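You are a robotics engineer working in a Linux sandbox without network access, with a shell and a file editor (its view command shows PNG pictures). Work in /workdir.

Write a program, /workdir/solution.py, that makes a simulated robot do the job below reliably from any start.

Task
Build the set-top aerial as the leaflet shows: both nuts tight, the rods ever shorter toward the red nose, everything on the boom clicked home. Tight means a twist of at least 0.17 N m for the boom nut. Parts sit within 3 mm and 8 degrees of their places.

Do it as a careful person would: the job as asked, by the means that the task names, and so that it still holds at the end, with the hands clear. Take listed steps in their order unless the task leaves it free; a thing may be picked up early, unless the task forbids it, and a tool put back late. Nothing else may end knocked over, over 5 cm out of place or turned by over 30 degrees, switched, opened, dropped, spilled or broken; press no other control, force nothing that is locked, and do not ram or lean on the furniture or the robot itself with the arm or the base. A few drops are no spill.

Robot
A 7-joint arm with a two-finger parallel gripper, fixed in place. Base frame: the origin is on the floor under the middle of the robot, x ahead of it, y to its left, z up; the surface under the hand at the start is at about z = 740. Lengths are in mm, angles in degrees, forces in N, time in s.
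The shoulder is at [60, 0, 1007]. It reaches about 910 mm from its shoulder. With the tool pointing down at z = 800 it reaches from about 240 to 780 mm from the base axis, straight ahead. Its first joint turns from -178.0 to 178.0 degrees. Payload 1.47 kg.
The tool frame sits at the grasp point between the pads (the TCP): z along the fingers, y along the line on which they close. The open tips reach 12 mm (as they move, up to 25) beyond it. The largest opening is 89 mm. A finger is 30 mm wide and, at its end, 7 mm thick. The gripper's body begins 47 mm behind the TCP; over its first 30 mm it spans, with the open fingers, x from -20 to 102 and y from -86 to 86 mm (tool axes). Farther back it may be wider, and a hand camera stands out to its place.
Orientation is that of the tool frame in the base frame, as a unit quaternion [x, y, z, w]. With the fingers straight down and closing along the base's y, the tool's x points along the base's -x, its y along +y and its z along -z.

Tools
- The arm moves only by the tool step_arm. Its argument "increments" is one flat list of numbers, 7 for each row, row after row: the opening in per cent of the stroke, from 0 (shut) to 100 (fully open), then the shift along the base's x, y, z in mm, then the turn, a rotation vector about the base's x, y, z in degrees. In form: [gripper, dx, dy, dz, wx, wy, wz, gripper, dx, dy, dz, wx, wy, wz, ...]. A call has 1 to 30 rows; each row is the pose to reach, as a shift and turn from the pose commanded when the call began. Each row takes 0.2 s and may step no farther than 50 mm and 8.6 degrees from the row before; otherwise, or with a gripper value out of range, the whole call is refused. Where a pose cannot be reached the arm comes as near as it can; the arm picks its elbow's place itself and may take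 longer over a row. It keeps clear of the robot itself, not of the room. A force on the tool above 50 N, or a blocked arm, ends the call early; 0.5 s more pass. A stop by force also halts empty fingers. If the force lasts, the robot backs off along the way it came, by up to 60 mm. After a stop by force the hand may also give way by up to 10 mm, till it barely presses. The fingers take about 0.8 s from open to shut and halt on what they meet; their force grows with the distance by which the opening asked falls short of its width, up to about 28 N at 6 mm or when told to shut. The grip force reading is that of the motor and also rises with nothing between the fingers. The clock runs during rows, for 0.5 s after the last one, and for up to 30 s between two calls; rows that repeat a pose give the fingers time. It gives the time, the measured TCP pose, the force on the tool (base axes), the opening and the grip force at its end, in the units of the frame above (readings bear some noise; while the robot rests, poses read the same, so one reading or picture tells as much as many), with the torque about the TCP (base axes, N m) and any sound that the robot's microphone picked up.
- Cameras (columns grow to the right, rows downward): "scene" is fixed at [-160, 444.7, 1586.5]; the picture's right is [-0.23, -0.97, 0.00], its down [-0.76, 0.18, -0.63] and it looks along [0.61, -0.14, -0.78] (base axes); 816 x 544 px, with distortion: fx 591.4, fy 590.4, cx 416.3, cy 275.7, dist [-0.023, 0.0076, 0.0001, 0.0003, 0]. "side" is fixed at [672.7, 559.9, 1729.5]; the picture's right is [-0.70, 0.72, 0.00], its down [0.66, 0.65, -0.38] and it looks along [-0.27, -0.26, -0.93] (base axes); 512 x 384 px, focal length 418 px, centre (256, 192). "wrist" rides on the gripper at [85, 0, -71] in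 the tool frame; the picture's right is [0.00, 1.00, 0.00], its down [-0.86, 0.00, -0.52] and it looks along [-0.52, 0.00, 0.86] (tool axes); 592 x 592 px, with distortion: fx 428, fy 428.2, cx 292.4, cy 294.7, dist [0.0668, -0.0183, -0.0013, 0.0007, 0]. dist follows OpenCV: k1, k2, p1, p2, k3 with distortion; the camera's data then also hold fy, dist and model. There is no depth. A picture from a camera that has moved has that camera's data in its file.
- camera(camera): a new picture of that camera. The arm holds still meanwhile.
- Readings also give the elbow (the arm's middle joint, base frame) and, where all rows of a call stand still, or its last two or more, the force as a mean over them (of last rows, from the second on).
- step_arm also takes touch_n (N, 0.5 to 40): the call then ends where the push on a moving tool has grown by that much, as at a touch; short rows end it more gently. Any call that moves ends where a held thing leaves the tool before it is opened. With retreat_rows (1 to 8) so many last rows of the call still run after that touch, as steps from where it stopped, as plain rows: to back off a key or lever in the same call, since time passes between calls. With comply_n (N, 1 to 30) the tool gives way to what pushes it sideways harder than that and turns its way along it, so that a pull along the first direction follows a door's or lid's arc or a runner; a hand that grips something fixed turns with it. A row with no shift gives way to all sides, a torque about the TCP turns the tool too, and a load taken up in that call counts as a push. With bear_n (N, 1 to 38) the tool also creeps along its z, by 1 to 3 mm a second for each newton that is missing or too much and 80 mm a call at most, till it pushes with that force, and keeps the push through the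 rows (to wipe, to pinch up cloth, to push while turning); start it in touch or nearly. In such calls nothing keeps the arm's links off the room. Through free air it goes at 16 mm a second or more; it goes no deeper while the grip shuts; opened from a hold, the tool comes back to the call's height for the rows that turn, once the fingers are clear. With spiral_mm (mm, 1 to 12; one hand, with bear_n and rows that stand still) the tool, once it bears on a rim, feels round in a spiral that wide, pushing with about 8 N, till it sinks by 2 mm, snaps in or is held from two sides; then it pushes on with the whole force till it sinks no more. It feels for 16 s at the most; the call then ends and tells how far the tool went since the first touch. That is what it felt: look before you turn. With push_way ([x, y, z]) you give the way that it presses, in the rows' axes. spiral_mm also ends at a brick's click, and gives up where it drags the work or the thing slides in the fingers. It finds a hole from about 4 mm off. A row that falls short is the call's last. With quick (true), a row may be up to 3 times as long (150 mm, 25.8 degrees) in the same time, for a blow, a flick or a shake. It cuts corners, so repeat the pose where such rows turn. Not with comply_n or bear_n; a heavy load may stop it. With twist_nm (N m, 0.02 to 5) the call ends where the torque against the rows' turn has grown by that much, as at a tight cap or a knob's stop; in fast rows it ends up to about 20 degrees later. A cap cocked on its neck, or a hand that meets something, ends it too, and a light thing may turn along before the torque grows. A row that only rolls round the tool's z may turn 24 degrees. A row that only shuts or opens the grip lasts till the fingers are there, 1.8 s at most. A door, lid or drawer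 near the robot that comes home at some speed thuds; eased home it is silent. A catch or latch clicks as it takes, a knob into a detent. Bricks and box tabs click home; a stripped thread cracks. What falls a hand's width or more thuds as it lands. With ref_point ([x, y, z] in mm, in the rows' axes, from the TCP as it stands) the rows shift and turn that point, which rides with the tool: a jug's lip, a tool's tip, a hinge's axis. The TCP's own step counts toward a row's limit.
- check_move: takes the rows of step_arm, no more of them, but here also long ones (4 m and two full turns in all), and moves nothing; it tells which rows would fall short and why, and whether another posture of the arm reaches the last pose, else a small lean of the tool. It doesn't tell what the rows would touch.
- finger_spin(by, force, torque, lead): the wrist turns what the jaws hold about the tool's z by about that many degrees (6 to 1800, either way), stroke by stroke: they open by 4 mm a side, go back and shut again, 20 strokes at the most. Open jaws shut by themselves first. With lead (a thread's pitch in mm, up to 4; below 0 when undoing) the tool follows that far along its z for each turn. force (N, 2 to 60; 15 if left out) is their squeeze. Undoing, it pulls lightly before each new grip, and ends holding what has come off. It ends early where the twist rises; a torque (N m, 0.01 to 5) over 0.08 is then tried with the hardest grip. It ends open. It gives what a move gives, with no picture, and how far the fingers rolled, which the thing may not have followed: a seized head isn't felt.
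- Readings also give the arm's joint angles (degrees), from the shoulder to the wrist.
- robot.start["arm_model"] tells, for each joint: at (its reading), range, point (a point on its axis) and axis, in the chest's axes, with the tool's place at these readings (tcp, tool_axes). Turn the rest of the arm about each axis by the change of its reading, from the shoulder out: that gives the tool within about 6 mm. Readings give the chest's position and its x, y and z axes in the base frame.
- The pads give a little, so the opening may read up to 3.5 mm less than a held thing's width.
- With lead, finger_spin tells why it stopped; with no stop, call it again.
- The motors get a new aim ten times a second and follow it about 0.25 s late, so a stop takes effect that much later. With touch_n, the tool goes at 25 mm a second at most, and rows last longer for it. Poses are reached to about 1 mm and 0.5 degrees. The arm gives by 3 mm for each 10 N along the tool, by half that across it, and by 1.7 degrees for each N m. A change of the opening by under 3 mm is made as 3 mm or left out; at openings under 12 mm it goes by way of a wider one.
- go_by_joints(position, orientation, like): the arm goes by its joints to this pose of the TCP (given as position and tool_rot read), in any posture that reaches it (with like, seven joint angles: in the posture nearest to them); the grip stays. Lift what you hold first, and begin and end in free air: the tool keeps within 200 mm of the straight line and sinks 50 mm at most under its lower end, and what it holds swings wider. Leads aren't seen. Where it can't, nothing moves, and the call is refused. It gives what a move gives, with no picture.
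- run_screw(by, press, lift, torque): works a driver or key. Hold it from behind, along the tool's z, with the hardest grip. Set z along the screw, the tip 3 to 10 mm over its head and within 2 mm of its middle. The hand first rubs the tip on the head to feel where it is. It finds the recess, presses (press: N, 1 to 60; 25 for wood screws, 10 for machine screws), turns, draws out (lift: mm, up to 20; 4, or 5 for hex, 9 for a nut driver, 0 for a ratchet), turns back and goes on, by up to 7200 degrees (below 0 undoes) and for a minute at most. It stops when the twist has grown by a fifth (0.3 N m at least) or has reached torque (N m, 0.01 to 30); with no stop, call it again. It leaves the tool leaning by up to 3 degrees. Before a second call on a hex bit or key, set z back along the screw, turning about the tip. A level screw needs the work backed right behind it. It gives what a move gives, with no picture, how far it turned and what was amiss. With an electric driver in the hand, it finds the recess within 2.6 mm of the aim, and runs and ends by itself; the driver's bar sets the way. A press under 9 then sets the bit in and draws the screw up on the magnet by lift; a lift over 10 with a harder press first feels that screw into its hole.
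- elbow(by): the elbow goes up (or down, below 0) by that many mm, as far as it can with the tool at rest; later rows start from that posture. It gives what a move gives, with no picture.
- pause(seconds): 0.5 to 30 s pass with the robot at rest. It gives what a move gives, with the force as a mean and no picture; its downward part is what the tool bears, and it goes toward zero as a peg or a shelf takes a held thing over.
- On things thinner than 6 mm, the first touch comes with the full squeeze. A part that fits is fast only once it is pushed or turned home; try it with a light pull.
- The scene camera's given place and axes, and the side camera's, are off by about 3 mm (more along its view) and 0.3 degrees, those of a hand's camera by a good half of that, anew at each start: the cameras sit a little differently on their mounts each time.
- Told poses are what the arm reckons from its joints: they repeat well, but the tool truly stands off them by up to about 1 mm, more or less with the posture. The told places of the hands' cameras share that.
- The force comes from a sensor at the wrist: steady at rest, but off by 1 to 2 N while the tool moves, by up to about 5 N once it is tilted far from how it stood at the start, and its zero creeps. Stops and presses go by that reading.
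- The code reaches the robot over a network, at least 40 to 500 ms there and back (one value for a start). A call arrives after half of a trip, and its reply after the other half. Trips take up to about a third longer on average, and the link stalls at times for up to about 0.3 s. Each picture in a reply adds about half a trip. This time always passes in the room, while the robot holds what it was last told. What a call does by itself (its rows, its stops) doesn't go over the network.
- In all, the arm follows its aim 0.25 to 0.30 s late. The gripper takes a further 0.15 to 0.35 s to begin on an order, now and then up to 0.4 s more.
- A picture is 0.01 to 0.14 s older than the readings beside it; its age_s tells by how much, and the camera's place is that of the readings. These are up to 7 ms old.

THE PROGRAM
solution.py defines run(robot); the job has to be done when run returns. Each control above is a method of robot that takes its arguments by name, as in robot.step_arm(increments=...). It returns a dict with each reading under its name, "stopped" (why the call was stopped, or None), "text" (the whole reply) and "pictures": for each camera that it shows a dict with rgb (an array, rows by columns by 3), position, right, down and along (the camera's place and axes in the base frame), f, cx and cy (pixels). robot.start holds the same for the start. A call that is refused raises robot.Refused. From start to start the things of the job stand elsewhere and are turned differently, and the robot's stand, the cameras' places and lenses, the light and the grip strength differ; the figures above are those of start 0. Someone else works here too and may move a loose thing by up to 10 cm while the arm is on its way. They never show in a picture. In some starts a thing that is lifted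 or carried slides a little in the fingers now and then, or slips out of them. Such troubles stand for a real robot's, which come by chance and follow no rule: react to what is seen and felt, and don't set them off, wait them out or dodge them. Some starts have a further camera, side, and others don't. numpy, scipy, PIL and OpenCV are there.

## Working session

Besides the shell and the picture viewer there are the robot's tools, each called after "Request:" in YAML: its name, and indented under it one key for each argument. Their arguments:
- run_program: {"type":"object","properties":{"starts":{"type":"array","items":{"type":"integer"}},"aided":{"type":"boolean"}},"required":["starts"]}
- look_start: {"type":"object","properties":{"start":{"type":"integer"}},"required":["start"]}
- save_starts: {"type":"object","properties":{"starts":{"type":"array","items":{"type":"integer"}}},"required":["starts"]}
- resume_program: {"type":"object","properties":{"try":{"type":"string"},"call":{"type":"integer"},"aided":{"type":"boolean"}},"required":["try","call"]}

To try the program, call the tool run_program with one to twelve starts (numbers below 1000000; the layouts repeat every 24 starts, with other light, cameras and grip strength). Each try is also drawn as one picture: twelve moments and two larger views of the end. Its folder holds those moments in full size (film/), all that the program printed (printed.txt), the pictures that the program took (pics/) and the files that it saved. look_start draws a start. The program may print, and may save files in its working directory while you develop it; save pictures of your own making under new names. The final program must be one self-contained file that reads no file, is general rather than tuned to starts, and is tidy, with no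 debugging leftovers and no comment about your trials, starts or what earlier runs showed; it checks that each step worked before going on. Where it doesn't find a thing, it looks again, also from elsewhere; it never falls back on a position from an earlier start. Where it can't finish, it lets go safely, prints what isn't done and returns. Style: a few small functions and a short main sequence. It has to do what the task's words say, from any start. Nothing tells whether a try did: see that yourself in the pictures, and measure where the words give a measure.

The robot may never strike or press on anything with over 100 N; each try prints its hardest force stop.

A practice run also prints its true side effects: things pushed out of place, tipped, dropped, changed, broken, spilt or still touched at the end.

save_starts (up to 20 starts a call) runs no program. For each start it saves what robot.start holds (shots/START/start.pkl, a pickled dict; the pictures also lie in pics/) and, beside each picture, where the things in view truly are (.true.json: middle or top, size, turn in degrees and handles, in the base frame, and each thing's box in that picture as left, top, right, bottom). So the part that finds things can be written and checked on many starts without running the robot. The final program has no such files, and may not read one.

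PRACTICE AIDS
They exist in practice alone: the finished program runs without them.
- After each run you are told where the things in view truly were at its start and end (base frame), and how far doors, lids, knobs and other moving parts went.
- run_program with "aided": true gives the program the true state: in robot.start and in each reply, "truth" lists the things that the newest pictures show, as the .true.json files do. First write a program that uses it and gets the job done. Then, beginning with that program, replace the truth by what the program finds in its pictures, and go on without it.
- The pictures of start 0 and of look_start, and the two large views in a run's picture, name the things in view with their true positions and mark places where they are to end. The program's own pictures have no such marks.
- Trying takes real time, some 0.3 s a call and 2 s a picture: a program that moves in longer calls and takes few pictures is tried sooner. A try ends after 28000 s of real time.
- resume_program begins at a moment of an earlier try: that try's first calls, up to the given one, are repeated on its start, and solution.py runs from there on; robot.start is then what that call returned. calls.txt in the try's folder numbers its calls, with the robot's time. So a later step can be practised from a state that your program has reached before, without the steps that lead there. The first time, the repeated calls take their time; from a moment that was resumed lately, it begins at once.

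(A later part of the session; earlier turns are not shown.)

Request:
run_program:
  starts: [264,265,266,267,268,269,270,271,272,273,274,275]

```text
start 264: the program ran to its end; ended at 1272 s after 536 calls; force stops 0; side effects: none; picture: runs/061_start264/film.png
truly, at the start (base frame, mm): aerial boom middle [358.0, 275.0, 763.0], turned -45.0 degrees; boom pillar middle [261.0, 426.0, 768.0], turned 43.0 degrees; boom pillar middle [324.0, 404.0, 768.0], turned 44.0 degrees; boom nut middle [642.0, 367.0, 754.0], turned -160.0 degrees; boom nut middle [438.0, 264.0, 754.0], turned -132.0 degrees; aerial rod middle [647.0, 209.0, 760.0], turned -45.0 degrees; aerial rod middle [306.0, 550.0, 760.0], turned -45.0 degrees; aerial rod middle [701.0, 155.0, 760.0], turned -45.0 degrees; aerial rod middle [252.0, 603.0, 760.0], turned -45.0 degrees; aerial rod middle [594.0, 242.0, 757.0], turned -57.0 degrees; aerial rod middle [225.0, 630.0, 760.0], turned -45.0 degrees; aerial rod middle [279.0, 576.0, 760.0], turned -45.0 degrees; aerial rod middle [674.0, 182.0, 760.0], turned -45.0 degrees; twin-rod reflector middle [505.0, 499.0, 779.0], turned 45.0 degrees; terminal box middle [307.0, 493.0, 760.0], turned -138.0 degrees; terminal box lid middle [433.0, 317.0, 755.0], turned -45.0 degrees
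truly, at the end (base frame, mm): aerial boom middle [470.0, 398.0, 809.0], turned -45.0 degrees; boom pillar middle [548.0, 321.0, 782.0], turned 9.0 degrees; boom pillar middle [391.0, 478.0, 782.0], turned 41.0 degrees; boom nut middle [391.0, 478.0, 822.0], turned -179.0 degrees; boom nut middle [548.0, 321.0, 822.0], turned -144.0 degrees; aerial rod middle [412.0, 457.0, 818.0], turned -45.0 degrees; aerial rod middle [434.0, 434.0, 818.0], turned 135.0 degrees; aerial rod middle [457.0, 412.0, 818.0], turned -45.0 degrees; aerial rod middle [479.0, 389.0, 818.0], turned -45.0 degrees; aerial rod middle [502.0, 366.0, 818.0], turned 135.0 degrees; aerial rod middle [525.0, 344.0, 818.0], turned -45.0 degrees; aerial rod middle [570.0, 298.0, 818.0], turned -45.0 degrees; aerial rod middle [592.0, 275.0, 818.0], turned -44.0 degrees; twin-rod reflector middle [345.0, 524.0, 837.0], turned -46.0 degrees; terminal box middle [368.0, 501.0, 822.0], turned 135.0 degrees; terminal box lid middle [368.0, 501.0, 839.0], turned -44.0 degrees
The aerial is built.

start 265: the program ran to its end; ended at 1383 s after 573 calls; force stops 0; side effects: none; picture: runs/061_start265/film.png
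truly, at the start (base frame, mm): aerial boom middle [402.0, 329.0, 763.0], turned -45.0 degrees; boom pillar middle [225.0, 518.0, 768.0], turned -100.0 degrees; boom pillar middle [401.0, 439.0, 768.0], turned -20.0 degrees; boom nut middle [511.0, 295.0, 754.0], turned -10.0 degrees; boom nut middle [732.0, 368.0, 754.0], turned 52.0 degrees; aerial rod middle [682.0, 244.0, 760.0], turned -45.0 degrees; aerial rod middle [341.0, 585.0, 760.0], turned -45.0 degrees; aerial rod middle [736.0, 191.0, 760.0], turned -45.0 degrees; aerial rod middle [288.0, 639.0, 760.0], turned -45.0 degrees; aerial rod middle [655.0, 271.0, 760.0], turned -45.0 degrees; aerial rod middle [185.0, 593.0, 757.0], turned -43.0 degrees; aerial rod middle [314.0, 612.0, 760.0], turned -45.0 degrees; aerial rod middle [709.0, 217.0, 760.0], turned -45.0 degrees; twin-rod reflector middle [541.0, 534.0, 779.0], turned 45.0 degrees; terminal box middle [438.0, 226.0, 758.0], turned -108.0 degrees; terminal box lid middle [468.0, 352.0, 755.0], turned -45.0 degrees
truly, at the end (base frame, mm): aerial boom middle [506.0, 433.0, 809.0], turned -45.0 degrees; boom pillar middle [583.0, 356.0, 782.0], turned -147.0 degrees; boom pillar middle [427.0, 514.0, 782.0], turned -23.0 degrees; boom nut middle [427.0, 514.0, 822.0], turned -42.0 degrees; boom nut middle [584.0, 357.0, 822.0], turned -35.0 degrees; aerial rod middle [447.0, 492.0, 818.0], turned -45.0 degrees; aerial rod middle [470.0, 469.0, 818.0], turned -44.0 degrees; aerial rod middle [493.0, 447.0, 818.0], turned -45.0 degrees; aerial rod middle [515.0, 424.0, 818.0], turned -45.0 degrees; aerial rod middle [538.0, 402.0, 818.0], turned -45.0 degrees; aerial rod middle [561.0, 379.0, 818.0], turned 135.0 degrees; aerial rod middle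 [606.0, 334.0, 818.0], turned -45.0 degrees; aerial rod middle [628.0, 311.0, 818.0], turned -45.0 degrees; twin-rod reflector middle [381.0, 559.0, 837.0], turned -45.0 degrees; terminal box middle [404.0, 536.0, 822.0], turned -45.0 degrees; terminal box lid middle [404.0, 536.0, 839.0], turned -44.0 degrees
The lid needs another try: something lies in the way.
The aerial is built.

start 266: the program ran to its end; ended at 1204 s after 495 calls; force stops 0; side effects: none; picture: runs/061_start266/film.png
truly, at the start (base frame, mm): aerial boom middle [402.0, 400.0, 763.0], turned -45.0 degrees; boom pillar middle [348.0, 516.0, 768.0], turned -71.0 degrees; boom pillar middle [431.0, 294.0, 760.0], turned 179.0 degrees; boom nut middle [483.0, 386.0, 754.0], turned -138.0 degrees; boom nut middle [582.0, 345.0, 754.0], turned -12.0 degrees; aerial rod middle [682.0, 315.0, 760.0], turned -45.0 degrees; aerial rod middle [341.0, 656.0, 760.0], turned -45.0 degrees; aerial rod middle [736.0, 261.0, 760.0], turned -45.0 degrees; aerial rod middle [288.0, 709.0, 760.0], turned -45.0 degrees; aerial rod middle [655.0, 342.0, 760.0], turned -45.0 degrees; aerial rod middle [261.0, 736.0, 760.0], turned -45.0 degrees; aerial rod middle [314.0, 682.0, 760.0], turned -45.0 degrees; aerial rod middle [709.0, 288.0, 760.0], turned -45.0 degrees; twin-rod reflector middle [542.0, 578.0, 779.0], turned -136.0 degrees; terminal box middle [428.0, 463.0, 764.0], turned -45.0 degrees; terminal box lid middle [452.0, 415.0, 755.0], turned -48.0 degrees
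truly, at the end (base frame, mm): aerial boom middle [505.0, 504.0, 809.0], turned -45.0 degrees; boom pillar middle [582.0, 427.0, 782.0], turned -179.0 degrees; boom nut middle [583.0, 427.0, 822.0], turned -141.0 degrees; boom nut middle [426.0, 584.0, 822.0], turned -169.0 degrees; aerial rod middle [447.0, 563.0, 818.0], turned -45.0 degrees; aerial rod middle [470.0, 541.0, 818.0], turned 135.0 degrees; aerial rod middle [492.0, 518.0, 818.0], turned -45.0 degrees; aerial rod middle [515.0, 495.0, 818.0], turned -45.0 degrees; aerial rod middle [537.0, 472.0, 818.0], turned -45.0 degrees; aerial rod middle [560.0, 450.0, 818.0], turned -45.0 degrees; aerial rod middle [605.0, 404.0, 818.0], turned -45.0 degrees; aerial rod middle [627.0, 381.0, 818.0], turned -45.0 degrees; twin-rod reflector middle [381.0, 630.0, 837.0], turned 135.0 degrees; terminal box middle [403.0, 607.0, 822.0], turned -45.0 degrees; terminal box lid middle [403.0, 607.0, 839.0], turned -45.0 degrees; aerial foot middle [505.0, 505.0, 790.0], turned -45.0 degrees
The aerial is built.

start 267: the program ran to its end; ended at 1612 s after 704 calls; force stops 0; side effects: none; picture: runs/061_start267/film.png
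truly, at the start (base frame, mm): aerial boom middle [367.0, 294.0, 763.0], turned -45.0 degrees; boom pillar middle [319.0, 504.0, 768.0], turned -118.0 degrees; boom pillar middle [331.0, 446.0, 768.0], turned -59.0 degrees; boom nut middle [423.0, 185.0, 754.0], turned -59.0 degrees; boom nut middle [516.0, 234.0, 754.0], turned -45.0 degrees; aerial rod middle [647.0, 209.0, 760.0], turned -45.0 degrees; aerial rod middle [306.0, 550.0, 760.0], turned -45.0 degrees; aerial rod middle [726.0, 123.0, 754.0], turned -32.0 degrees; aerial rod middle [252.0, 603.0, 760.0], turned -45.0 degrees; aerial rod middle [620.0, 236.0, 760.0], turned -45.0 degrees; aerial rod middle [160.0, 589.0, 757.0], turned 147.0 degrees; aerial rod middle [279.0, 576.0, 760.0], turned -45.0 degrees; aerial rod middle [674.0, 182.0, 760.0], turned -45.0 degrees; twin-rod reflector middle [514.0, 499.0, 779.0], turned 50.0 degrees; terminal box middle [377.0, 543.0, 760.0], turned 114.0 degrees; terminal box lid middle [612.0, 292.0, 755.0], turned -38.0 degrees
truly, at the end (base frame, mm): aerial boom middle [471.0, 398.0, 809.0], turned -45.0 degrees; boom pillar middle [392.0, 479.0, 782.0], turned -120.0 degrees; boom pillar middle [548.0, 322.0, 782.0], turned -83.0 degrees; boom nut middle [548.0, 322.0, 822.0], turned -90.0 degrees; boom nut middle [391.0, 479.0, 822.0], turned -60.0 degrees; aerial rod middle [412.0, 457.0, 818.0], turned -45.0 degrees; aerial rod middle [434.0, 434.0, 818.0], turned 135.0 degrees; aerial rod middle [457.0, 412.0, 818.0], turned 135.0 degrees; aerial rod middle [480.0, 389.0, 818.0], turned -45.0 degrees; aerial rod middle [502.0, 367.0, 818.0], turned -45.0 degrees; aerial rod middle [525.0, 344.0, 818.0], turned 135.0 degrees; aerial rod middle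 [570.0, 299.0, 818.0], turned -45.0 degrees; aerial rod middle [593.0, 276.0, 818.0], turned -45.0 degrees; twin-rod reflector middle [345.0, 523.0, 837.0], turned 136.0 degrees; terminal box middle [368.0, 501.0, 822.0], turned 135.0 degrees; terminal box lid middle [368.0, 501.0, 839.0], turned 136.0 degrees
The rod 220 needs another try: the hand was stopped on its way.
The rod 220 needs another try: the hand was stopped on its way.
The aerial is built.

start 268: the program ran to its end; ended at 1199 s after 561 calls; force stops 0; side effects: none; picture: runs/061_start268/film.png
truly, at the start (base frame, mm): aerial boom middle [402.0, 329.0, 763.0], turned -45.0 degrees; boom pillar middle [316.0, 490.0, 768.0], turned 180.0 degrees; boom pillar middle [408.0, 567.0, 768.0], turned 57.0 degrees; boom nut middle [699.0, 370.0, 754.0], turned -58.0 degrees; boom nut middle [561.0, 241.0, 754.0], turned 121.0 degrees; aerial rod middle [682.0, 244.0, 760.0], turned -45.0 degrees; aerial rod middle [341.0, 585.0, 760.0], turned -45.0 degrees; aerial rod middle [736.0, 191.0, 760.0], turned -45.0 degrees; aerial rod middle [288.0, 639.0, 760.0], turned -45.0 degrees; aerial rod middle [655.0, 271.0, 760.0], turned -45.0 degrees; aerial rod middle [261.0, 665.0, 760.0], turned -45.0 degrees; aerial rod middle [314.0, 612.0, 760.0], turned -45.0 degrees; aerial rod middle [709.0, 217.0, 760.0], turned -45.0 degrees; twin-rod reflector middle [541.0, 534.0, 779.0], turned 45.0 degrees; terminal box middle [329.0, 319.0, 754.0], turned -135.0 degrees; terminal box lid middle [468.0, 352.0, 755.0], turned -45.0 degrees
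truly, at the end (base frame, mm): aerial boom middle [508.0, 434.0, 809.0], turned -45.0 degrees; boom pillar middle [584.0, 357.0, 782.0], turned 142.0 degrees; boom pillar middle [427.0, 514.0, 782.0], turned 43.0 degrees; boom nut middle [584.0, 357.0, 822.0], turned -144.0 degrees; boom nut middle [427.0, 514.0, 822.0], turned 94.0 degrees; aerial rod middle [449.0, 492.0, 818.0], turned -45.0 degrees; aerial rod middle [472.0, 470.0, 818.0], turned -45.0 degrees; aerial rod middle [494.0, 447.0, 818.0], turned -45.0 degrees; aerial rod middle [517.0, 424.0, 818.0], turned -46.0 degrees; aerial rod middle [539.0, 402.0, 818.0], turned -45.0 degrees; aerial rod middle [562.0, 379.0, 818.0], turned -46.0 degrees; aerial rod middle [607.0, 333.0, 818.0], turned -45.0 degrees; aerial rod middle [630.0, 311.0, 818.0], turned -45.0 degrees; twin-rod reflector middle [383.0, 559.0, 837.0], turned -45.0 degrees; terminal box middle [405.0, 536.0, 822.0], turned 135.0 degrees; terminal box lid middle [405.0, 536.0, 839.0], turned -46.0 degrees
The lid needs another try: something lies in the way.
The aerial is built.

start 269: the program ran to its end; ended at 1417 s after 647 calls; force stops 0; side effects: none; picture: runs/061_start269/film.png
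truly, at the start (base frame, mm): aerial boom middle [402.0, 329.0, 763.0], turned -45.0 degrees; boom pillar middle [367.0, 543.0, 768.0], turned -131.0 degrees; boom pillar middle [428.0, 225.0, 760.0], turned 155.0 degrees; boom nut middle [509.0, 311.0, 754.0], turned -45.0 degrees; boom nut middle [551.0, 269.0, 754.0], turned -45.0 degrees; aerial rod middle [682.0, 244.0, 760.0], turned -45.0 degrees; aerial rod middle [311.0, 555.0, 757.0], turned -44.0 degrees; aerial rod middle [736.0, 191.0, 760.0], turned -45.0 degrees; aerial rod middle [288.0, 639.0, 760.0], turned -45.0 degrees; aerial rod middle [655.0, 271.0, 760.0], turned -45.0 degrees; aerial rod middle [220.0, 678.0, 753.0], turned 135.0 degrees; aerial rod middle [314.0, 612.0, 760.0], turned -45.0 degrees; aerial rod middle [709.0, 217.0, 760.0], turned -45.0 degrees; twin-rod reflector middle [541.0, 534.0, 779.0], turned 45.0 degrees; terminal box middle [411.0, 381.0, 760.0], turned -135.0 degrees; terminal box lid middle [468.0, 352.0, 755.0], turned -45.0 degrees
truly, at the end (base frame, mm): aerial boom middle [507.0, 435.0, 809.0], turned -45.0 degrees; boom pillar middle [428.0, 514.0, 782.0], turned -135.0 degrees; boom pillar middle [585.0, 358.0, 782.0], turned 157.0 degrees; boom nut middle [427.0, 514.0, 822.0], turned -83.0 degrees; boom nut middle [584.0, 357.0, 822.0], turned -80.0 degrees; aerial rod middle [449.0, 494.0, 818.0], turned -45.0 degrees; aerial rod middle [471.0, 471.0, 818.0], turned -45.0 degrees; aerial rod middle [494.0, 449.0, 818.0], turned -45.0 degrees; aerial rod middle [517.0, 426.0, 818.0], turned -45.0 degrees; aerial rod middle [539.0, 403.0, 818.0], turned -45.0 degrees; aerial rod middle [562.0, 381.0, 818.0], turned 135.0 degrees; aerial rod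 middle [607.0, 335.0, 818.0], turned -45.0 degrees; aerial rod middle [630.0, 313.0, 818.0], turned -46.0 degrees; twin-rod reflector middle [382.0, 560.0, 837.0], turned -45.0 degrees; terminal box middle [405.0, 538.0, 822.0], turned 135.0 degrees; terminal box lid middle [405.0, 538.0, 839.0], turned -46.0 degrees
The box needs another try: the box is not where it should be.
The rod 160 needs another try: the rod 160 is not where it should be.
The aerial is built.

start 270: the program ran to its end; ended at 1164 s after 481 calls; force stops 0; side effects: none; picture: runs/061_start270/film.png
truly, at the start (base frame, mm): aerial boom middle [296.0, 294.0, 763.0], turned -45.0 degrees; boom pillar middle [136.0, 441.0, 768.0], turned -108.0 degrees; boom pillar middle [253.0, 423.0, 768.0], turned -117.0 degrees; boom nut middle [494.0, 223.0, 754.0], turned 115.0 degrees; boom nut middle [477.0, 168.0, 754.0], turned -70.0 degrees; aerial rod middle [576.0, 209.0, 760.0], turned -45.0 degrees; aerial rod middle [235.0, 550.0, 760.0], turned -45.0 degrees; aerial rod middle [630.0, 155.0, 760.0], turned -45.0 degrees; aerial rod middle [181.0, 603.0, 760.0], turned -45.0 degrees; aerial rod middle [298.0, 234.0, 757.0], turned -135.0 degrees; aerial rod middle [155.0, 630.0, 760.0], turned -45.0 degrees; aerial rod middle [208.0, 576.0, 760.0], turned -45.0 degrees; aerial rod middle [603.0, 182.0, 760.0], turned -45.0 degrees; twin-rod reflector middle [435.0, 499.0, 779.0], turned 45.0 degrees; terminal box middle [322.0, 357.0, 764.0], turned -45.0 degrees; terminal box lid middle [373.0, 306.0, 755.0], turned -54.0 degrees
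truly, at the end (base frame, mm): aerial boom middle [401.0, 397.0, 809.0], turned -45.0 degrees; boom pillar middle [478.0, 321.0, 782.0], turned -171.0 degrees; boom pillar middle [320.0, 477.0, 782.0], turned -119.0 degrees; boom nut middle [321.0, 478.0, 822.0], turned 162.0 degrees; boom nut middle [478.0, 321.0, 822.0], turned -72.0 degrees; aerial rod middle [342.0, 456.0, 818.0], turned -45.0 degrees; aerial rod middle [365.0, 433.0, 818.0], turned -45.0 degrees; aerial rod middle [387.0, 411.0, 818.0], turned -45.0 degrees; aerial rod middle [410.0, 388.0, 818.0], turned -45.0 degrees; aerial rod middle [432.0, 365.0, 818.0], turned -45.0 degrees; aerial rod middle [455.0, 343.0, 818.0], turned -45.0 degrees; aerial rod middle [500.0, 297.0, 818.0], turned -45.0 degrees; aerial rod middle [523.0, 275.0, 818.0], turned -45.0 degrees; twin-rod reflector middle [276.0, 522.0, 837.0], turned -45.0 degrees; terminal box middle [298.0, 500.0, 822.0], turned -45.0 degrees; terminal box lid middle [298.0, 500.0, 839.0], turned -45.0 degrees
The rod 220 needs another try: the fingers missed it.
The aerial is built.

start 271: the program ran to its end; ended at 1247 s after 567 calls; force stops 0; side effects: none; picture: runs/061_start271/film.png
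truly, at the start (base frame, mm): aerial boom middle [296.0, 364.0, 763.0], turned -45.0 degrees; boom pillar middle [247.0, 549.0, 768.0], turned -106.0 degrees; boom pillar middle [313.0, 621.0, 768.0], turned 165.0 degrees; boom nut middle [560.0, 410.0, 754.0], turned 98.0 degrees; boom nut middle [448.0, 276.0, 754.0], turned 145.0 degrees; aerial rod middle [576.0, 279.0, 760.0], turned -45.0 degrees; aerial rod middle [175.0, 561.0, 757.0], turned 131.0 degrees; aerial rod middle [630.0, 226.0, 760.0], turned -45.0 degrees; aerial rod middle [182.0, 674.0, 760.0], turned -45.0 degrees; aerial rod middle [549.0, 306.0, 760.0], turned -45.0 degrees; aerial rod middle [155.0, 701.0, 760.0], turned -45.0 degrees; aerial rod middle [209.0, 647.0, 760.0], turned -45.0 degrees; aerial rod middle [603.0, 252.0, 760.0], turned -45.0 degrees; twin-rod reflector middle [452.0, 547.0, 779.0], turned 50.0 degrees; terminal box middle [213.0, 382.0, 758.0], turned 167.0 degrees; terminal box lid middle [419.0, 342.0, 755.0], turned -10.0 degrees
truly, at the end (base frame, mm): aerial boom middle [401.0, 470.0, 809.0], turned -45.0 degrees; boom pillar middle [322.0, 550.0, 782.0], turned -127.0 degrees; boom pillar middle [478.0, 392.0, 782.0], turned 137.0 degrees; boom nut middle [321.0, 550.0, 822.0], turned 164.0 degrees; boom nut middle [478.0, 392.0, 822.0], turned 150.0 degrees; aerial rod middle [343.0, 529.0, 818.0], turned -45.0 degrees; aerial rod middle [365.0, 506.0, 818.0], turned -45.0 degrees; aerial rod middle [388.0, 484.0, 818.0], turned -45.0 degrees; aerial rod middle [411.0, 461.0, 818.0], turned -45.0 degrees; aerial rod middle [433.0, 438.0, 818.0], turned 135.0 degrees; aerial rod middle [456.0, 416.0, 818.0], turned -45.0 degrees; aerial rod middle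 [501.0, 370.0, 818.0], turned -45.0 degrees; aerial rod middle [524.0, 348.0, 818.0], turned -45.0 degrees; twin-rod reflector middle [276.0, 596.0, 837.0], turned -45.0 degrees; terminal box middle [299.0, 573.0, 822.0], turned 135.0 degrees; terminal box lid middle [299.0, 573.0, 839.0], turned -45.0 degrees
The nut needs another try: the fingers missed it.
The aerial is built.

start 272: the program ran to its end; ended at 1426 s after 633 calls; force stops 0; side effects: none; picture: runs/061_start272/film.png
truly, at the start (base frame, mm): aerial boom middle [261.0, 400.0, 763.0], turned -45.0 degrees; boom pillar middle [44.0, 716.0, 760.0], turned 93.0 degrees; boom pillar middle [225.0, 629.0, 768.0], turned 85.0 degrees; boom nut middle [397.0, 335.0, 754.0], turned 127.0 degrees; boom nut middle [495.0, 400.0, 754.0], turned -37.0 degrees; aerial rod middle [541.0, 315.0, 760.0], turned -45.0 degrees; aerial rod middle [200.0, 656.0, 760.0], turned -45.0 degrees; aerial rod middle [595.0, 261.0, 760.0], turned -45.0 degrees; aerial rod middle [146.0, 709.0, 760.0], turned -45.0 degrees; aerial rod middle [514.0, 342.0, 760.0], turned -45.0 degrees; aerial rod middle [130.0, 797.0, 753.0], turned 139.0 degrees; aerial rod middle [173.0, 682.0, 760.0], turned -45.0 degrees; aerial rod middle [568.0, 288.0, 760.0], turned -45.0 degrees; twin-rod reflector middle [399.0, 605.0, 779.0], turned 45.0 degrees; terminal box middle [236.0, 519.0, 760.0], turned 77.0 degrees; terminal box lid middle [293.0, 429.0, 755.0], turned -161.0 degrees
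truly, at the end (base frame, mm): aerial boom middle [367.0, 505.0, 809.0], turned -45.0 degrees; boom pillar middle [443.0, 429.0, 782.0], turned 47.0 degrees; boom pillar middle [286.0, 585.0, 782.0], turned 65.0 degrees; boom nut middle [443.0, 428.0, 822.0], turned 103.0 degrees; boom nut middle [286.0, 585.0, 822.0], turned -114.0 degrees; aerial rod middle [308.0, 564.0, 818.0], turned -45.0 degrees; aerial rod middle [331.0, 541.0, 818.0], turned -45.0 degrees; aerial rod middle [353.0, 519.0, 818.0], turned -45.0 degrees; aerial rod middle [376.0, 496.0, 818.0], turned -45.0 degrees; aerial rod middle [399.0, 474.0, 818.0], turned 135.0 degrees; aerial rod middle [421.0, 451.0, 818.0], turned 135.0 degrees; aerial rod middle [466.0, 406.0, 818.0], turned -45.0 degrees; aerial rod middle [489.0, 383.0, 818.0], turned -45.0 degrees; twin-rod reflector middle [242.0, 631.0, 837.0], turned -46.0 degrees; terminal box middle [264.0, 608.0, 822.0], turned 135.0 degrees; terminal box lid middle [264.0, 608.0, 839.0], turned 134.0 degrees
The box needs another try: the box is not where it should be.
The rod 140 needs another try: it did not come away freely.
The rod 140 has dropped out of the fingers.
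The aerial is built.

start 273: the program ran to its end; ended at 1356 s after 597 calls; force stops 0; side effects: none; picture: runs/061_start273/film.png
truly, at the start (base frame, mm): aerial boom middle [261.0, 400.0, 763.0], turned -45.0 degrees; boom pillar middle [121.0, 490.0, 768.0], turned 22.0 degrees; boom pillar middle [310.0, 276.0, 760.0], turned 162.0 degrees; boom nut middle [575.0, 455.0, 754.0], turned -13.0 degrees; boom nut middle [496.0, 386.0, 754.0], turned 103.0 degrees; aerial rod middle [541.0, 315.0, 760.0], turned -45.0 degrees; aerial rod middle [200.0, 656.0, 760.0], turned -45.0 degrees; aerial rod middle [595.0, 261.0, 760.0], turned -45.0 degrees; aerial rod middle [146.0, 709.0, 760.0], turned -45.0 degrees; aerial rod middle [514.0, 342.0, 760.0], turned -45.0 degrees; aerial rod middle [119.0, 736.0, 760.0], turned -45.0 degrees; aerial rod middle [173.0, 682.0, 760.0], turned -45.0 degrees; aerial rod middle [568.0, 288.0, 760.0], turned -45.0 degrees; twin-rod reflector middle [399.0, 605.0, 779.0], turned 45.0 degrees; terminal box middle [188.0, 569.0, 760.0], turned -64.0 degrees; terminal box lid middle [327.0, 423.0, 755.0], turned -45.0 degrees
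truly, at the end (base frame, mm): aerial boom middle [364.0, 505.0, 809.0], turned -45.0 degrees; boom pillar middle [286.0, 585.0, 782.0], turned 8.0 degrees; boom pillar middle [442.0, 428.0, 782.0], turned 154.0 degrees; boom nut middle [442.0, 428.0, 822.0], turned -36.0 degrees; boom nut middle [285.0, 585.0, 822.0], turned 1.0 degrees; aerial rod middle [306.0, 564.0, 818.0], turned -45.0 degrees; aerial rod middle [328.0, 541.0, 818.0], turned 135.0 degrees; aerial rod middle [351.0, 518.0, 818.0], turned -45.0 degrees; aerial rod middle [374.0, 496.0, 818.0], turned -45.0 degrees; aerial rod middle [396.0, 473.0, 818.0], turned 134.0 degrees; aerial rod middle [419.0, 450.0, 818.0], turned -45.0 degrees; aerial rod middle [464.0, 405.0, 818.0], turned -45.0 degrees; aerial rod middle [487.0, 382.0, 818.0], turned -46.0 degrees; twin-rod reflector middle [239.0, 630.0, 837.0], turned -45.0 degrees; terminal box middle [262.0, 608.0, 822.0], turned 135.0 degrees; terminal box lid middle [262.0, 608.0, 839.0], turned -45.0 degrees
The box needs another try: the hand was stopped on its way.
The box has dropped out of the fingers.
The aerial is built.

start 274: the program ran to its end; ended at 1599 s after 683 calls; force stops 0; side effects: none; picture: runs/061_start274/film.png
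truly, at the start (base frame, mm): aerial boom middle [332.0, 329.0, 763.0], turned -45.0 degrees; boom pillar middle [280.0, 522.0, 768.0], turned 81.0 degrees; boom pillar middle [254.0, 470.0, 768.0], turned 180.0 degrees; boom nut middle [551.0, 303.0, 754.0], turned -62.0 degrees; boom nut middle [617.0, 359.0, 754.0], turned -143.0 degrees; aerial rod middle [612.0, 244.0, 760.0], turned -45.0 degrees; aerial rod middle [271.0, 585.0, 760.0], turned -45.0 degrees; aerial rod middle [665.0, 190.0, 760.0], turned -45.0 degrees; aerial rod middle [217.0, 639.0, 760.0], turned -45.0 degrees; aerial rod middle [585.0, 271.0, 760.0], turned -45.0 degrees; aerial rod middle [214.0, 691.0, 757.0], turned -44.0 degrees; aerial rod middle [217.0, 585.0, 757.0], turned -43.0 degrees; aerial rod middle [638.0, 217.0, 760.0], turned -45.0 degrees; twin-rod reflector middle [470.0, 534.0, 779.0], turned 45.0 degrees; terminal box middle [329.0, 259.0, 755.0], turned -135.0 degrees; terminal box lid middle [428.0, 295.0, 755.0], turned 88.0 degrees
truly, at the end (base frame, mm): aerial boom middle [435.0, 432.0, 809.0], turned -45.0 degrees; boom pillar middle [354.0, 513.0, 782.0], turned 62.0 degrees; boom pillar middle [512.0, 356.0, 782.0], turned 149.0 degrees; boom nut middle [355.0, 513.0, 822.0], turned -131.0 degrees; boom nut middle [512.0, 356.0, 822.0], turned -164.0 degrees; aerial rod middle [376.0, 491.0, 818.0], turned -45.0 degrees; aerial rod middle [399.0, 468.0, 818.0], turned 135.0 degrees; aerial rod middle [422.0, 446.0, 818.0], turned -45.0 degrees; aerial rod middle [444.0, 423.0, 818.0], turned -45.0 degrees; aerial rod middle [467.0, 401.0, 818.0], turned -45.0 degrees; aerial rod middle [490.0, 378.0, 818.0], turned 136.0 degrees; aerial rod middle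 [535.0, 333.0, 818.0], turned -45.0 degrees; aerial rod middle [558.0, 311.0, 818.0], turned -44.0 degrees; twin-rod reflector middle [309.0, 557.0, 837.0], turned -45.0 degrees; terminal box middle [332.0, 534.0, 822.0], turned 135.0 degrees; terminal box lid middle [332.0, 534.0, 839.0], turned 135.0 degrees
The rod 140 needs another try: the fingers missed it.
The rod 140 needs another try: the rod 140 is not where it should be.
The aerial is built.

start 275: the program ran to its end; ended at 1261 s after 552 calls; force stops 0; side effects: none; picture: runs/061_start275/film.png
truly, at the start (base frame, mm): aerial boom middle [332.0, 258.0, 763.0], turned -45.0 degrees; boom pillar middle [271.0, 378.0, 768.0], turned -154.0 degrees; boom pillar middle [276.0, 257.0, 768.0], turned -143.0 degrees; boom nut middle [477.0, 176.0, 754.0], turned -67.0 degrees; boom nut middle [628.0, 315.0, 754.0], turned 62.0 degrees; aerial rod middle [612.0, 173.0, 760.0], turned -45.0 degrees; aerial rod middle [271.0, 514.0, 760.0], turned -45.0 degrees; aerial rod middle [665.0, 120.0, 760.0], turned -45.0 degrees; aerial rod middle [217.0, 568.0, 760.0], turned -45.0 degrees; aerial rod middle [585.0, 200.0, 760.0], turned -45.0 degrees; aerial rod middle [132.0, 538.0, 757.0], turned -49.0 degrees; aerial rod middle [244.0, 541.0, 760.0], turned -45.0 degrees; aerial rod middle [638.0, 147.0, 760.0], turned -45.0 degrees; twin-rod reflector middle [470.0, 463.0, 779.0], turned 45.0 degrees; terminal box middle [325.0, 501.0, 760.0], turned -165.0 degrees; terminal box lid middle [361.0, 296.0, 755.0], turned 168.0 degrees
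truly, at the end (base frame, mm): aerial boom middle [435.0, 363.0, 809.0], turned -45.0 degrees; boom pillar middle [356.0, 443.0, 782.0], turned -177.0 degrees; boom pillar middle [513.0, 286.0, 782.0], turned -137.0 degrees; boom nut middle [513.0, 286.0, 822.0], turned -178.0 degrees; boom nut middle [356.0, 443.0, 822.0], turned 46.0 degrees; aerial rod middle [377.0, 422.0, 818.0], turned -46.0 degrees; aerial rod middle [399.0, 399.0, 818.0], turned 135.0 degrees; aerial rod middle [422.0, 376.0, 818.0], turned -47.0 degrees; aerial rod middle [445.0, 353.0, 818.0], turned -45.0 degrees; aerial rod middle [467.0, 331.0, 818.0], turned -45.0 degrees; aerial rod middle [490.0, 308.0, 818.0], turned 135.0 degrees; aerial rod middle [535.0, 263.0, 818.0], turned -45.0 degrees; aerial rod middle [557.0, 240.0, 818.0], turned -45.0 degrees; twin-rod reflector middle [311.0, 488.0, 837.0], turned -45.0 degrees; terminal box middle [333.0, 466.0, 822.0], turned 135.0 degrees; terminal box lid middle [333.0, 466.0, 839.0], turned 135.0 degrees
The pillar needs another try: the hand was stopped on its way.
The pillar has dropped out of the fingers.
The aerial is built.
```

```bash
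cd /workdir && cat src/h_plan.py
```

```text
# ---------------------------------------------------------------- grips and places

Grip = collections.namedtuple("Grip", "tool width gap cost")
Grip.__doc__ = "The tool's pose in a part's frame, the width held, the opening to come with, a cost."
ROOM_NEEDED, AMPLE_ROOM, HOVER, OFF_CENTRE, RUN_UP, INLAND = 1.5, 4, 40, 20, 4, 65
NUT_WRIST = -135
TILTS = (0, 15, -15, 30, -30, 45)
ESCAPES = [0 * X] + [way * far for far in (40, 90, 150) for way in circle(X, Y, 8)]


def tool_at(anchor, closing, tilt, depth, width, aside=0):
    """The tool coming from above with its tips so far past an anchor; a tilt lifts the camera."""
    pose, across = shift(anchor), unit(np.cross(Z, closing))
    pose[:3, :3] = np.transpose([across, closing, np.cross(across, closing)])
    return pose @ turn(Y, tilt) @ shift(aside, 0, depth - tip_reach(width))


def hovering(tool):
    return tool @ shift(0, 0, -HOVER)


def mounting_grips(name):
    """The grips from above that leave the fingers room where the part goes; leaning adds reach."""
    tips, widths, offsets = {
        "pillar": (22, dict.fromkeys(range(0, 180, 15), 20), (0,)),
        "nut": (4.5, dict.fromkeys(range(0, 180, 15), 24), (0,)),
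        "boom": (3, {90: 20}, (0, -25, 25, -45, 45)),
        "box": (18, {90: 33.6}, (0,)),
        "lid": (7.5, {90: 34, 0: 24}, (0,)),
        "reflector": (35, {0: 6.8}, (0,)),
    }.get(name, (19.3, {0: 18}, (0,)))
    tilts = (0, 8, -8, 15, -15) if name in (*RODS, "reflector") else (0,)
    return [Grip(tool_at((x, 0, tips + abs(tilt) / 6.5), turn(Z, yaw + flip)[:3, 0], tilt, 0, width),
                 width, width + spare, abs(x) / 10 + abs(tilt) + cost)
            for (yaw, width), flip, x, tilt in itertools.product(widths.items(), (0, 180), offsets, tilts)
            for spare, cost in ((13, 0), (9, 1), (6, 3))]


def bar_holds(part, pose):
    """Anchor, closing way, depth, width and cost of the holds on a bar beside its saddle."""
    level, end = unit(np.cross(pose[:3, 1], Z)), part.shape.high[1] - 14
    heights = (BAR_HEIGHT,) if part.name in RODS else (22.6, 57.6)
    for z, y, side, lean, depth in itertools.product(heights, {34, 46, min(70, end), end}, (1, -1),
                                                     (0, 10, -10, 15, -15, 20, -20, 30, -30), (5, 3, 1.5)):
        yield (carry(pose, (0, side * y, z)), turn(pose[:3, 1], lean)[:3, :3] @ level, depth, 6.8,
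               OFF_CENTRE + abs(lean) / 15 + y / 30 + 5 / depth)


def face_holds(part, pose):
    """The same for the holds across a part's body."""
    shape = part.shape
    if part.name == "reflector" and is_upright(pose):
        yield carry(pose, (0, 0, 57.6)), pose[:3, 0], 20, 6.8, 0
    body = shape.corners[np.abs(shape.corners[:, 1]) < 18]
    low, high = body.min(0), body.max(0)
    top = pose[2, :3] @ shape.core + np.abs(pose[2, :3]) @ shape.halves[0] + pose[2, 3]
    for way in [Z, *(circle(X, Y, 24)[:12] if shape.round[0].any() else (X, Y))]:
        width, slant = (high - low)[np.abs(way).argmax()], abs(pose[2, :3] @ way)
        anchor = carry(pose, shape.core + way * (way @ ((low + high) / 2 - shape.core)))
        if slant < 0.72 and width < 65 and not (part.has_bar and way[1]):
            yield from ((anchor, pose[:3, :3] @ way, depth, width, slant * 6 + 0.8 + (9 - depth) ** 2 / 30)
                        for depth in (9, 6, 3, 0, -3, -5.5) if anchor[2] - depth < top - 3)


def moving_grips(part, pose):
    """All sorts of grips on a part that lies like this, the plainest first.

    Tilted fingers take a bar with their low corners; where there is no room, their edges take any part.
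    """
    holds = [*face_holds(part, pose), *(bar_holds(part, pose) if part.has_bar else ())]
    grips, to_part = [], inv(pose)
    for (anchor, closing, depth, width, cost), flip, tilt in itertools.product(holds, (1, -1), TILTS):
        for aside in (9 * np.sign(tilt),) if cost > OFF_CENTRE else (0, 11, -11):
            tool = to_part @ tool_at(anchor, closing * flip, tilt, depth, width, aside)
            grips += [Grip(tool, width, width + spare, cost + abs(tilt) / 12 + 4 * (abs(aside) > 9) - spare / 5)
                      for spare in (13, 7, 4.5)]
    return sorted(grips, key=lambda grip: grip.cost)


def pushers(part, way):
    """Grips that hold nothing: a finger tip low behind a part, to push it this way; an open hand reaches further."""
    cloud, base = part.cloud, part.cloud[:, 2].min()
    for aside, lean, side, yaw, gap in itertools.product((0, 9, -9), (0, 20, 45, -20), (0, 20, -20),
                                                         range(0, 360, 90), (0, 55)):
        if (not gap or (lean > 0 and yaw % 180)) and (not aside or yaw % 180):
            hand, tool = hand_shape(gap), turn(Z, heading(way)) @ turn(Y, -lean) @ turn(X, side) @ down(yaw)
            tip = carry(tool, (aside, -np.sign(tool[2, 1]) * gap * 0.56, tip_reach(gap)))
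            tool = shift(*(part.place - tip)[:2], base + 3 - carry(tool, hand.corners)[:, 2].min()) @ tool
            enter, leave = hand.crossings(carry(inv(tool), cloud), -way[None] @ tool[:3, :3], 0)
            contacts = np.where(leave > enter, enter, np.inf).min(1)
            if contacts.min() < 10 and cloud[contacts.argmin(), 2] < base + 22:
                yield Grip(inv(part.pose) @ shift(way * (contacts.min() - RUN_UP)) @ tool, gap, gap, 0)


def unlike(pairs, count):
    """The first few pairs whose grips differ by more than their depth and opening."""
    kept = []
    for pair in pairs:
        if not any(alike(pair[0].tool, other, 5, 5) for other in kept):
            kept.append(pair[0].tool)
            yield pair
            if len(kept) == count:
                return


def better_attitudes(part, pose):
    """Lists of attitudes nearer to upright, the best first, each with how far the hand may dip under the part.

    A part left a little short of an attitude tips into it by itself; a flat one only from very near it.
    The hand can dip beside the board, or if the part is let go just above it.
    """
    attitude = shift(-pose[:3, 3]) @ pose
    ups = [attitude[:3, 2] * way for way in ((1, -1) if part.name in EITHER_WAY_UP else (1,))]
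    tilt = min(angle(up, Z) for up in ups)
    shorts = (0, 8, 15) if part.name in RODS else (0, 8, 43) if part.name == "boom" else (0, 8)
    for dip, short in itertools.product((0, BOARD_THICKNESS), shorts):
        if tilt < 135 and (not short or tilt > max(30, short + 10)):
            yield [turn(unit(np.cross(up, Z)), angle(up, Z) - short) @ attitude
                   for up in ups if angle(up, Z) < 135], dip
    if tilt > 135:
        axes = [attitude[:3, k] * way for k in ((1,) if part.has_bar else (0, 1)) for way in (1, -1)]
        tries = list(itertools.product((0, 12, 24, 32), (0, BOARD_THICKNESS), (0,)))
        for short, dip, drop in tries[:4] + [(12, 15, 7), (12, 14, 14)] if part.name in ("nut", "lid") else tries:
            yield [shift(Z * drop) @ turn(axis, tilt - 90 - short) @ attitude for axis in axes
                   if angle((turn(axis, tilt - 90) @ attitude)[:3, 2], Z) < 100], dip


class Room:
    """What the hand and a part in it have to keep clear of."""

    def __init__(self, scene, part, to_come=()):
        self.scene, self.arm, self.board, self.part, self.ceiling = scene, scene.arm, scene.board, part, scene.ceiling
        others, self.dead_ends = scene.known([part]), set()
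        self.support = BATTEN if part and part.name == "boom" else 0
        self.points = np.concatenate([scene.fixtures, *to_come, *(other.cloud for other in others)])
        self.loose = np.concatenate([np.zeros((0, 3)), *(other.cloud for other in others if not other.mounted)])

    def distance(self, shape, pose, points, most=8):
        local = pose[:3, :3].T @ points.T - (pose[:3, 3] @ pose[:3, :3])[:, None]
        near = ((local > shape.low[:, None] - most) & (local < shape.high[:, None] + most)).all(0)
        return shape.distances(local[:, near].T).min(initial=most)

    def headroom(self, tool, *gaps):
        """How far the hand stays above the floor and in front of the leaflet behind the board."""
        corners = carry(tool, np.concatenate([hand_shape(gap).corners for gap in gaps]))
        return min((corners[:, 2] - self.board.floor(corners)).min(), self.board.before_leaflet(corners))

    def hand_room(self, grip, pose):
        """The room round the hand when it takes the part at this pose; 0 if it can't."""
        tool = pose @ grip.tool
        if (self.headroom(tool, grip.gap, grip.width) < ROOM_NEEDED
                or self.distance(hand_shape(grip.gap), grip.tool, self.part.shape.cloud) < ROOM_NEEDED
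                or self.distance(hand_shape(grip.width), grip.tool, self.part.shape.cloud) < -1):
            return 0
        room = self.distance(hand_shape(grip.gap), tool, self.points)
        failures = sum(alike(tool, other, 8, 20) for other in self.scene.failed_grasps)
        return room if room > ROOM_NEEDED and failures < 2 and self.arm.reaches(tool) else 0

    def apart(self):
        """The points that the part doesn't touch as it lies."""
        return self.points[self.part.shape.distances(carry(inv(self.part.pose), self.points)).min(1) > 2]

    def clear(self, grip, loaded, points, *stations):
        """Whether the hand, with the part or without it, can go through these stations."""
        hand = hand_shape(grip.width if loaded else grip.gap)
        return all(self.distance(hand, step, points) > ROOM_NEEDED
                   and (not loaded or self.distance(self.part.shape, step @ inv(grip.tool), self.apart) > 0.5)
                   for a, b in zip(stations, stations[1:]) for step in between(a, b, 12))

    def way_out(self, grip, pose, loaded):
        """Stations that take the hand, with the part or without it, to where it can rise freely."""
        points = self.points if loaded else np.r_[self.points, carry(pose, self.part.shape.cloud)]
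        tool, clear = pose @ grip.tool, functools.partial(self.clear, grip, loaded, points)
        for first in (shift(Z * 5) @ tool, shift(Z * 2) @ tool) if loaded else (hovering(tool),):
            for aside in ESCAPES if clear(tool, first) else ():
                out = shift(aside) @ first
                if (clear(first, out, self.arm.raised(out, self.ceiling)) and self.arm.reaches(out)
                        and (top := self.arm.overhead(out, self.ceiling + 30)) and clear(out, top[0])):
                    return first, out
        return None

    def can_take(self, grip, pose, room=ROOM_NEEDED):
        return (self.hand_room(grip, pose) > room
                and self.way_out(grip, pose, False) and self.way_out(grip, pose, True))

    def mounting_grip(self, pose, seats):
        """The best grip with which the part can be taken from a pose to one of its seats, or None."""
        if angle(pose[:3, 2], Z) > 12:
            return None
        rated, wrist = [], NUT_WRIST * (self.part.name == "nut")
        for grip in mounting_grips(self.part.name):
            if (room := self.hand_room(grip, pose)) > ROOM_NEEDED:
                tool = pose @ grip.tool
                rated.append((min(room, 5) - grip.cost - 3 * self.scene.hidden(self.part, pose, hovering(tool))
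                              - abs(self.arm.kinematics.solve(tool)[6] - wrist) / 60, grip))
        rated.sort(key=lambda pair: -pair[0])
        return next((grip for _, grip in rated if self.can_take(grip, pose)
                     and any(self.arm.reaches(shift(Z * 36) @ seat @ grip.tool) for seat in seats)), None)

    def spots(self):
        """Free places on the board within easy reach, the roomiest first."""
        grid = self.board.area(-22, 12).reshape(-1, 3)
        radius = np.linalg.norm((grid - self.arm.kinematics.shoulder)[:, :2], axis=1)
        room = cKDTree(self.points[self.points[:, 2] > self.board.top + 2, :2]).query(grid[:, :2])[0]
        rating = (np.minimum(room, 65) + np.minimum(-self.board.overhang(grid), 55)
                  - np.maximum(np.abs(radius - 500) - 100, 0) / 3)
        if self.part:
            rating -= np.linalg.norm(grid - self.part.place, axis=1) / 14
        rim = self.board.overhang(grid) > -26
        return [spot for chosen, count in ((room > 28, 20), (rim & (room > 28), 12))
                for spot in distinct(zip(rating[chosen], grid[chosen]), 40)[:count]]

    def dip(self, grip, attitude):
        """How far under the part, in this attitude, the hand needs room."""
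        hand = np.r_[hand_shape(grip.gap).corners, hand_shape(grip.width).corners]
        return (carry(attitude, self.part.shape.cloud)[:, 2].min() + ROOM_NEEDED + 0.5
                - carry(attitude @ grip.tool, hand)[:, 2].min())

    def suited(self, grips, attitudes, dip):
        """The grips with which the part can be set down in some of the attitudes, each with those."""
        pairs = ((grip, [attitude for attitude in attitudes if self.dip(grip, attitude) <= dip]) for grip in grips)
        return (pair for pair in pairs if pair[1])

    def turning_grips(self, attitude):
        """A few grips with which the part, left in this attitude, can be turned nearer to upright."""
        lying = settled(self.part.shape, attitude, [0])
        grips = [grip for grip in moving_grips(self.part, lying) if self.dip(grip, lying) <= 0]
        choices = (list(unlike(self.suited(grips, *option), 8)) for option in better_attitudes(self.part, lying))
        return [grip for grip, _ in next(filter(None, choices), [])]

    def can_turn(self, pose, turning_grips):
        return any(self.can_take(grip, pose, AMPLE_ROOM + 2) for grip in turning_grips)

    def placings(self, attitude):
        """Poses of the part in an attitude at the free spots. The boom goes on its rack, or wholly on the board."""
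        shape, board, is_boom = self.part.shape, self.board, self.part.name == "boom"
        laid = dropped(shape, attitude, [self.support + attitude[2, 3]])
        laid, long = shift(*-carry(attitude, shape.core)[:2], 0) @ laid, 0 if is_boom else 1
        spots = [at_level(board.rack[:3, 3], board.top)] * is_boom + self.spots
        for spot, yaw in itertools.product(spots, sorted(range(-180, 180, 10 if is_boom else 30), key=abs)):
            pose = shift(spot) @ turn(Z, heading(board.pose[:, long]) - heading(laid[:, long]) + yaw) @ laid
            if not is_boom or board.overhang(carry(pose, shape.corners)).max() < 15:
                yield pose

    def resting_poses(self, grip, attitude, berth, inland):
        """Where the held part can be set down in an attitude, so far from other loose parts and the table's edge."""
        shape, berth = self.part.shape, 4 if self.part.name == "boom" else berth
        things = self.points[self.points[:, 2] > self.board.top + self.support + 2]
        return (pose for pose in self.placings(attitude)
                if self.board.inland(carry(pose, shape.core)) > inland
                and self.headroom(pose @ grip.tool, grip.gap, grip.width) > ROOM_NEEDED
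                and self.distance(shape, pose, things) > 4 and self.distance(shape, pose, self.loose, berth + 1) > berth
                and self.arm.reaches(shift(Z * 220) @ pose @ grip.tool) and self.can_take(grip, pose, 3))

    def stopover(self, grip, attitude, margins, seats):
        """A resting pose from which the part can be mounted, or else turned further; or None."""
        turning = functools.cache(lambda: self.turning_grips(attitude))
        for pose in itertools.islice(self.resting_poses(grip, attitude, *margins), 60):
            lying = settled(self.part.shape, pose, [self.board.top + self.support])
            if pose.tobytes() not in self.dead_ends and (
                    self.mounting_grip(lying, seats) if is_upright(lying) else self.can_turn(lying, turning())):
                return pose
            self.dead_ends.add(pose.tobytes())
        return None

    def grips(self):
        return [grip for grip in moving_grips(self.part, self.part.pose)
                if self.headroom(self.part.pose @ grip.tool, grip.gap, grip.width) > ROOM_NEEDED]

    def best_grips(self):
        """An upright part is best taken by its middle; one that has tipped over may need any grip."""
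        return [grip for grip in self.grips if grip.cost < OFF_CENTRE / 2 or not is_upright(self.part.pose)]

    def hems_in(self, seats):
        """Whether the part can be taken only with a steeply leaning hand, or not at all."""
        pose = self.part.pose
        steady = (grip for grip in self.best_grips if angle((pose @ grip.tool)[:3, 2], -Z) < 40)
        return not (self.mounting_grip(pose, seats) or any(self.can_take(grip, pose, 2.5) for grip in steady))

    def rearrangement(self, seats, later):
        """A grip, and a pose to set the part down in, that bring it closer to being mountable; or None."""
        pose, unturned = self.part.pose, shift(-self.part.pose[:3, 3]) @ self.part.pose
        options = list(better_attitudes(self.part, pose))
        if not (is_upright(pose) or self.can_turn(pose, self.turning_grips(unturned))):
            options += [([unturned], dip) for dip in (0, BOARD_THICKNESS)]
        demands = ((self.best_grips, AMPLE_ROOM, (25, INLAND)), (self.best_grips, ROOM_NEEDED, (25, INLAND)),
                   (self.grips, ROOM_NEEDED, (6, INLAND)), (self.grips, ROOM_NEEDED, (6, 0)))
        verdicts = {}

        def takeable(grip, room):
            if id(grip) not in verdicts:
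                verdicts[id(grip)] = self.hand_room(grip, pose) if self.can_take(grip, pose) else 0
            return verdicts[id(grip)] > room

        for (grips, room, margins), (attitudes, dip) in itertools.product(demands, options):
            pairs = (pair for pair in self.suited(grips, attitudes, dip) if takeable(pair[0], room))
            for grip, choice in unlike(pairs, 12 if dip else 6):
                for attitude in choice:
                    if (rest := later.stopover(grip, attitude, margins, seats)) is not None:
                        return grip, rest
        return None

    def slides(self):
        """The shifts that the part is free to make on what it lies on, and that leave it easier to take; best first."""
        part, foot, base, rated = self.part, self.scene.foot, self.part.cloud[:, 2].min(), []
        things = cKDTree(self.points[self.points[:, 2] > base + 3, :2])
        plain = [grip for grip, _ in unlike(zip(self.grips, self.grips), 12)]

        def ease(slide):
            return (min(things.query((part.place + slide)[:2])[0], 35) - norm(slide) / 20
                    + 30 * any(self.can_take(grip, shift(slide) @ part.pose, 3) for grip in plain))

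        for way in circle(X, Y, 16):
            for slide in np.arange(6, 103, 8)[:, None] * way:
                place = at_level(part.place + slide, foot.place[2])
                if (self.distance(part.shape, shift(slide + Z * 1.5) @ part.pose, self.apart) < 0.5
                        or self.board.overhang(place) > max(self.board.overhang(part.place), -25)
                        or (base > self.board.top + 9 and not foot.covers(place, -5))):
                    break
                rated.append((ease(slide), slide))
        now = ease(0 * X)
        return [slide for rating, slide in sorted(rated, key=lambda pair: -pair[0]) if rating > now + 2]

    def shove(self):
        """A finger's pose behind the part, and a shift that pushes the part further into the open; or None."""
        pose, ready = self.part.pose, {}
        for slide in self.slides():
            way = unit(slide).round(4)
            if tuple(way) not in ready:
                ready[tuple(way)] = [grip for grip in pushers(self.part, way)
                                     if self.hand_room(grip, pose) and self.way_out(grip, pose, False)]
            for grip in ready[tuple(way)]:
                end = shift(slide + way * RUN_UP) @ pose @ grip.tool
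                if (self.clear(grip, False, self.points, pose @ grip.tool, end) and self.arm.reaches(end)
                        and self.headroom(end, grip.gap) > ROOM_NEEDED):
                    return grip, slide
        return None
```

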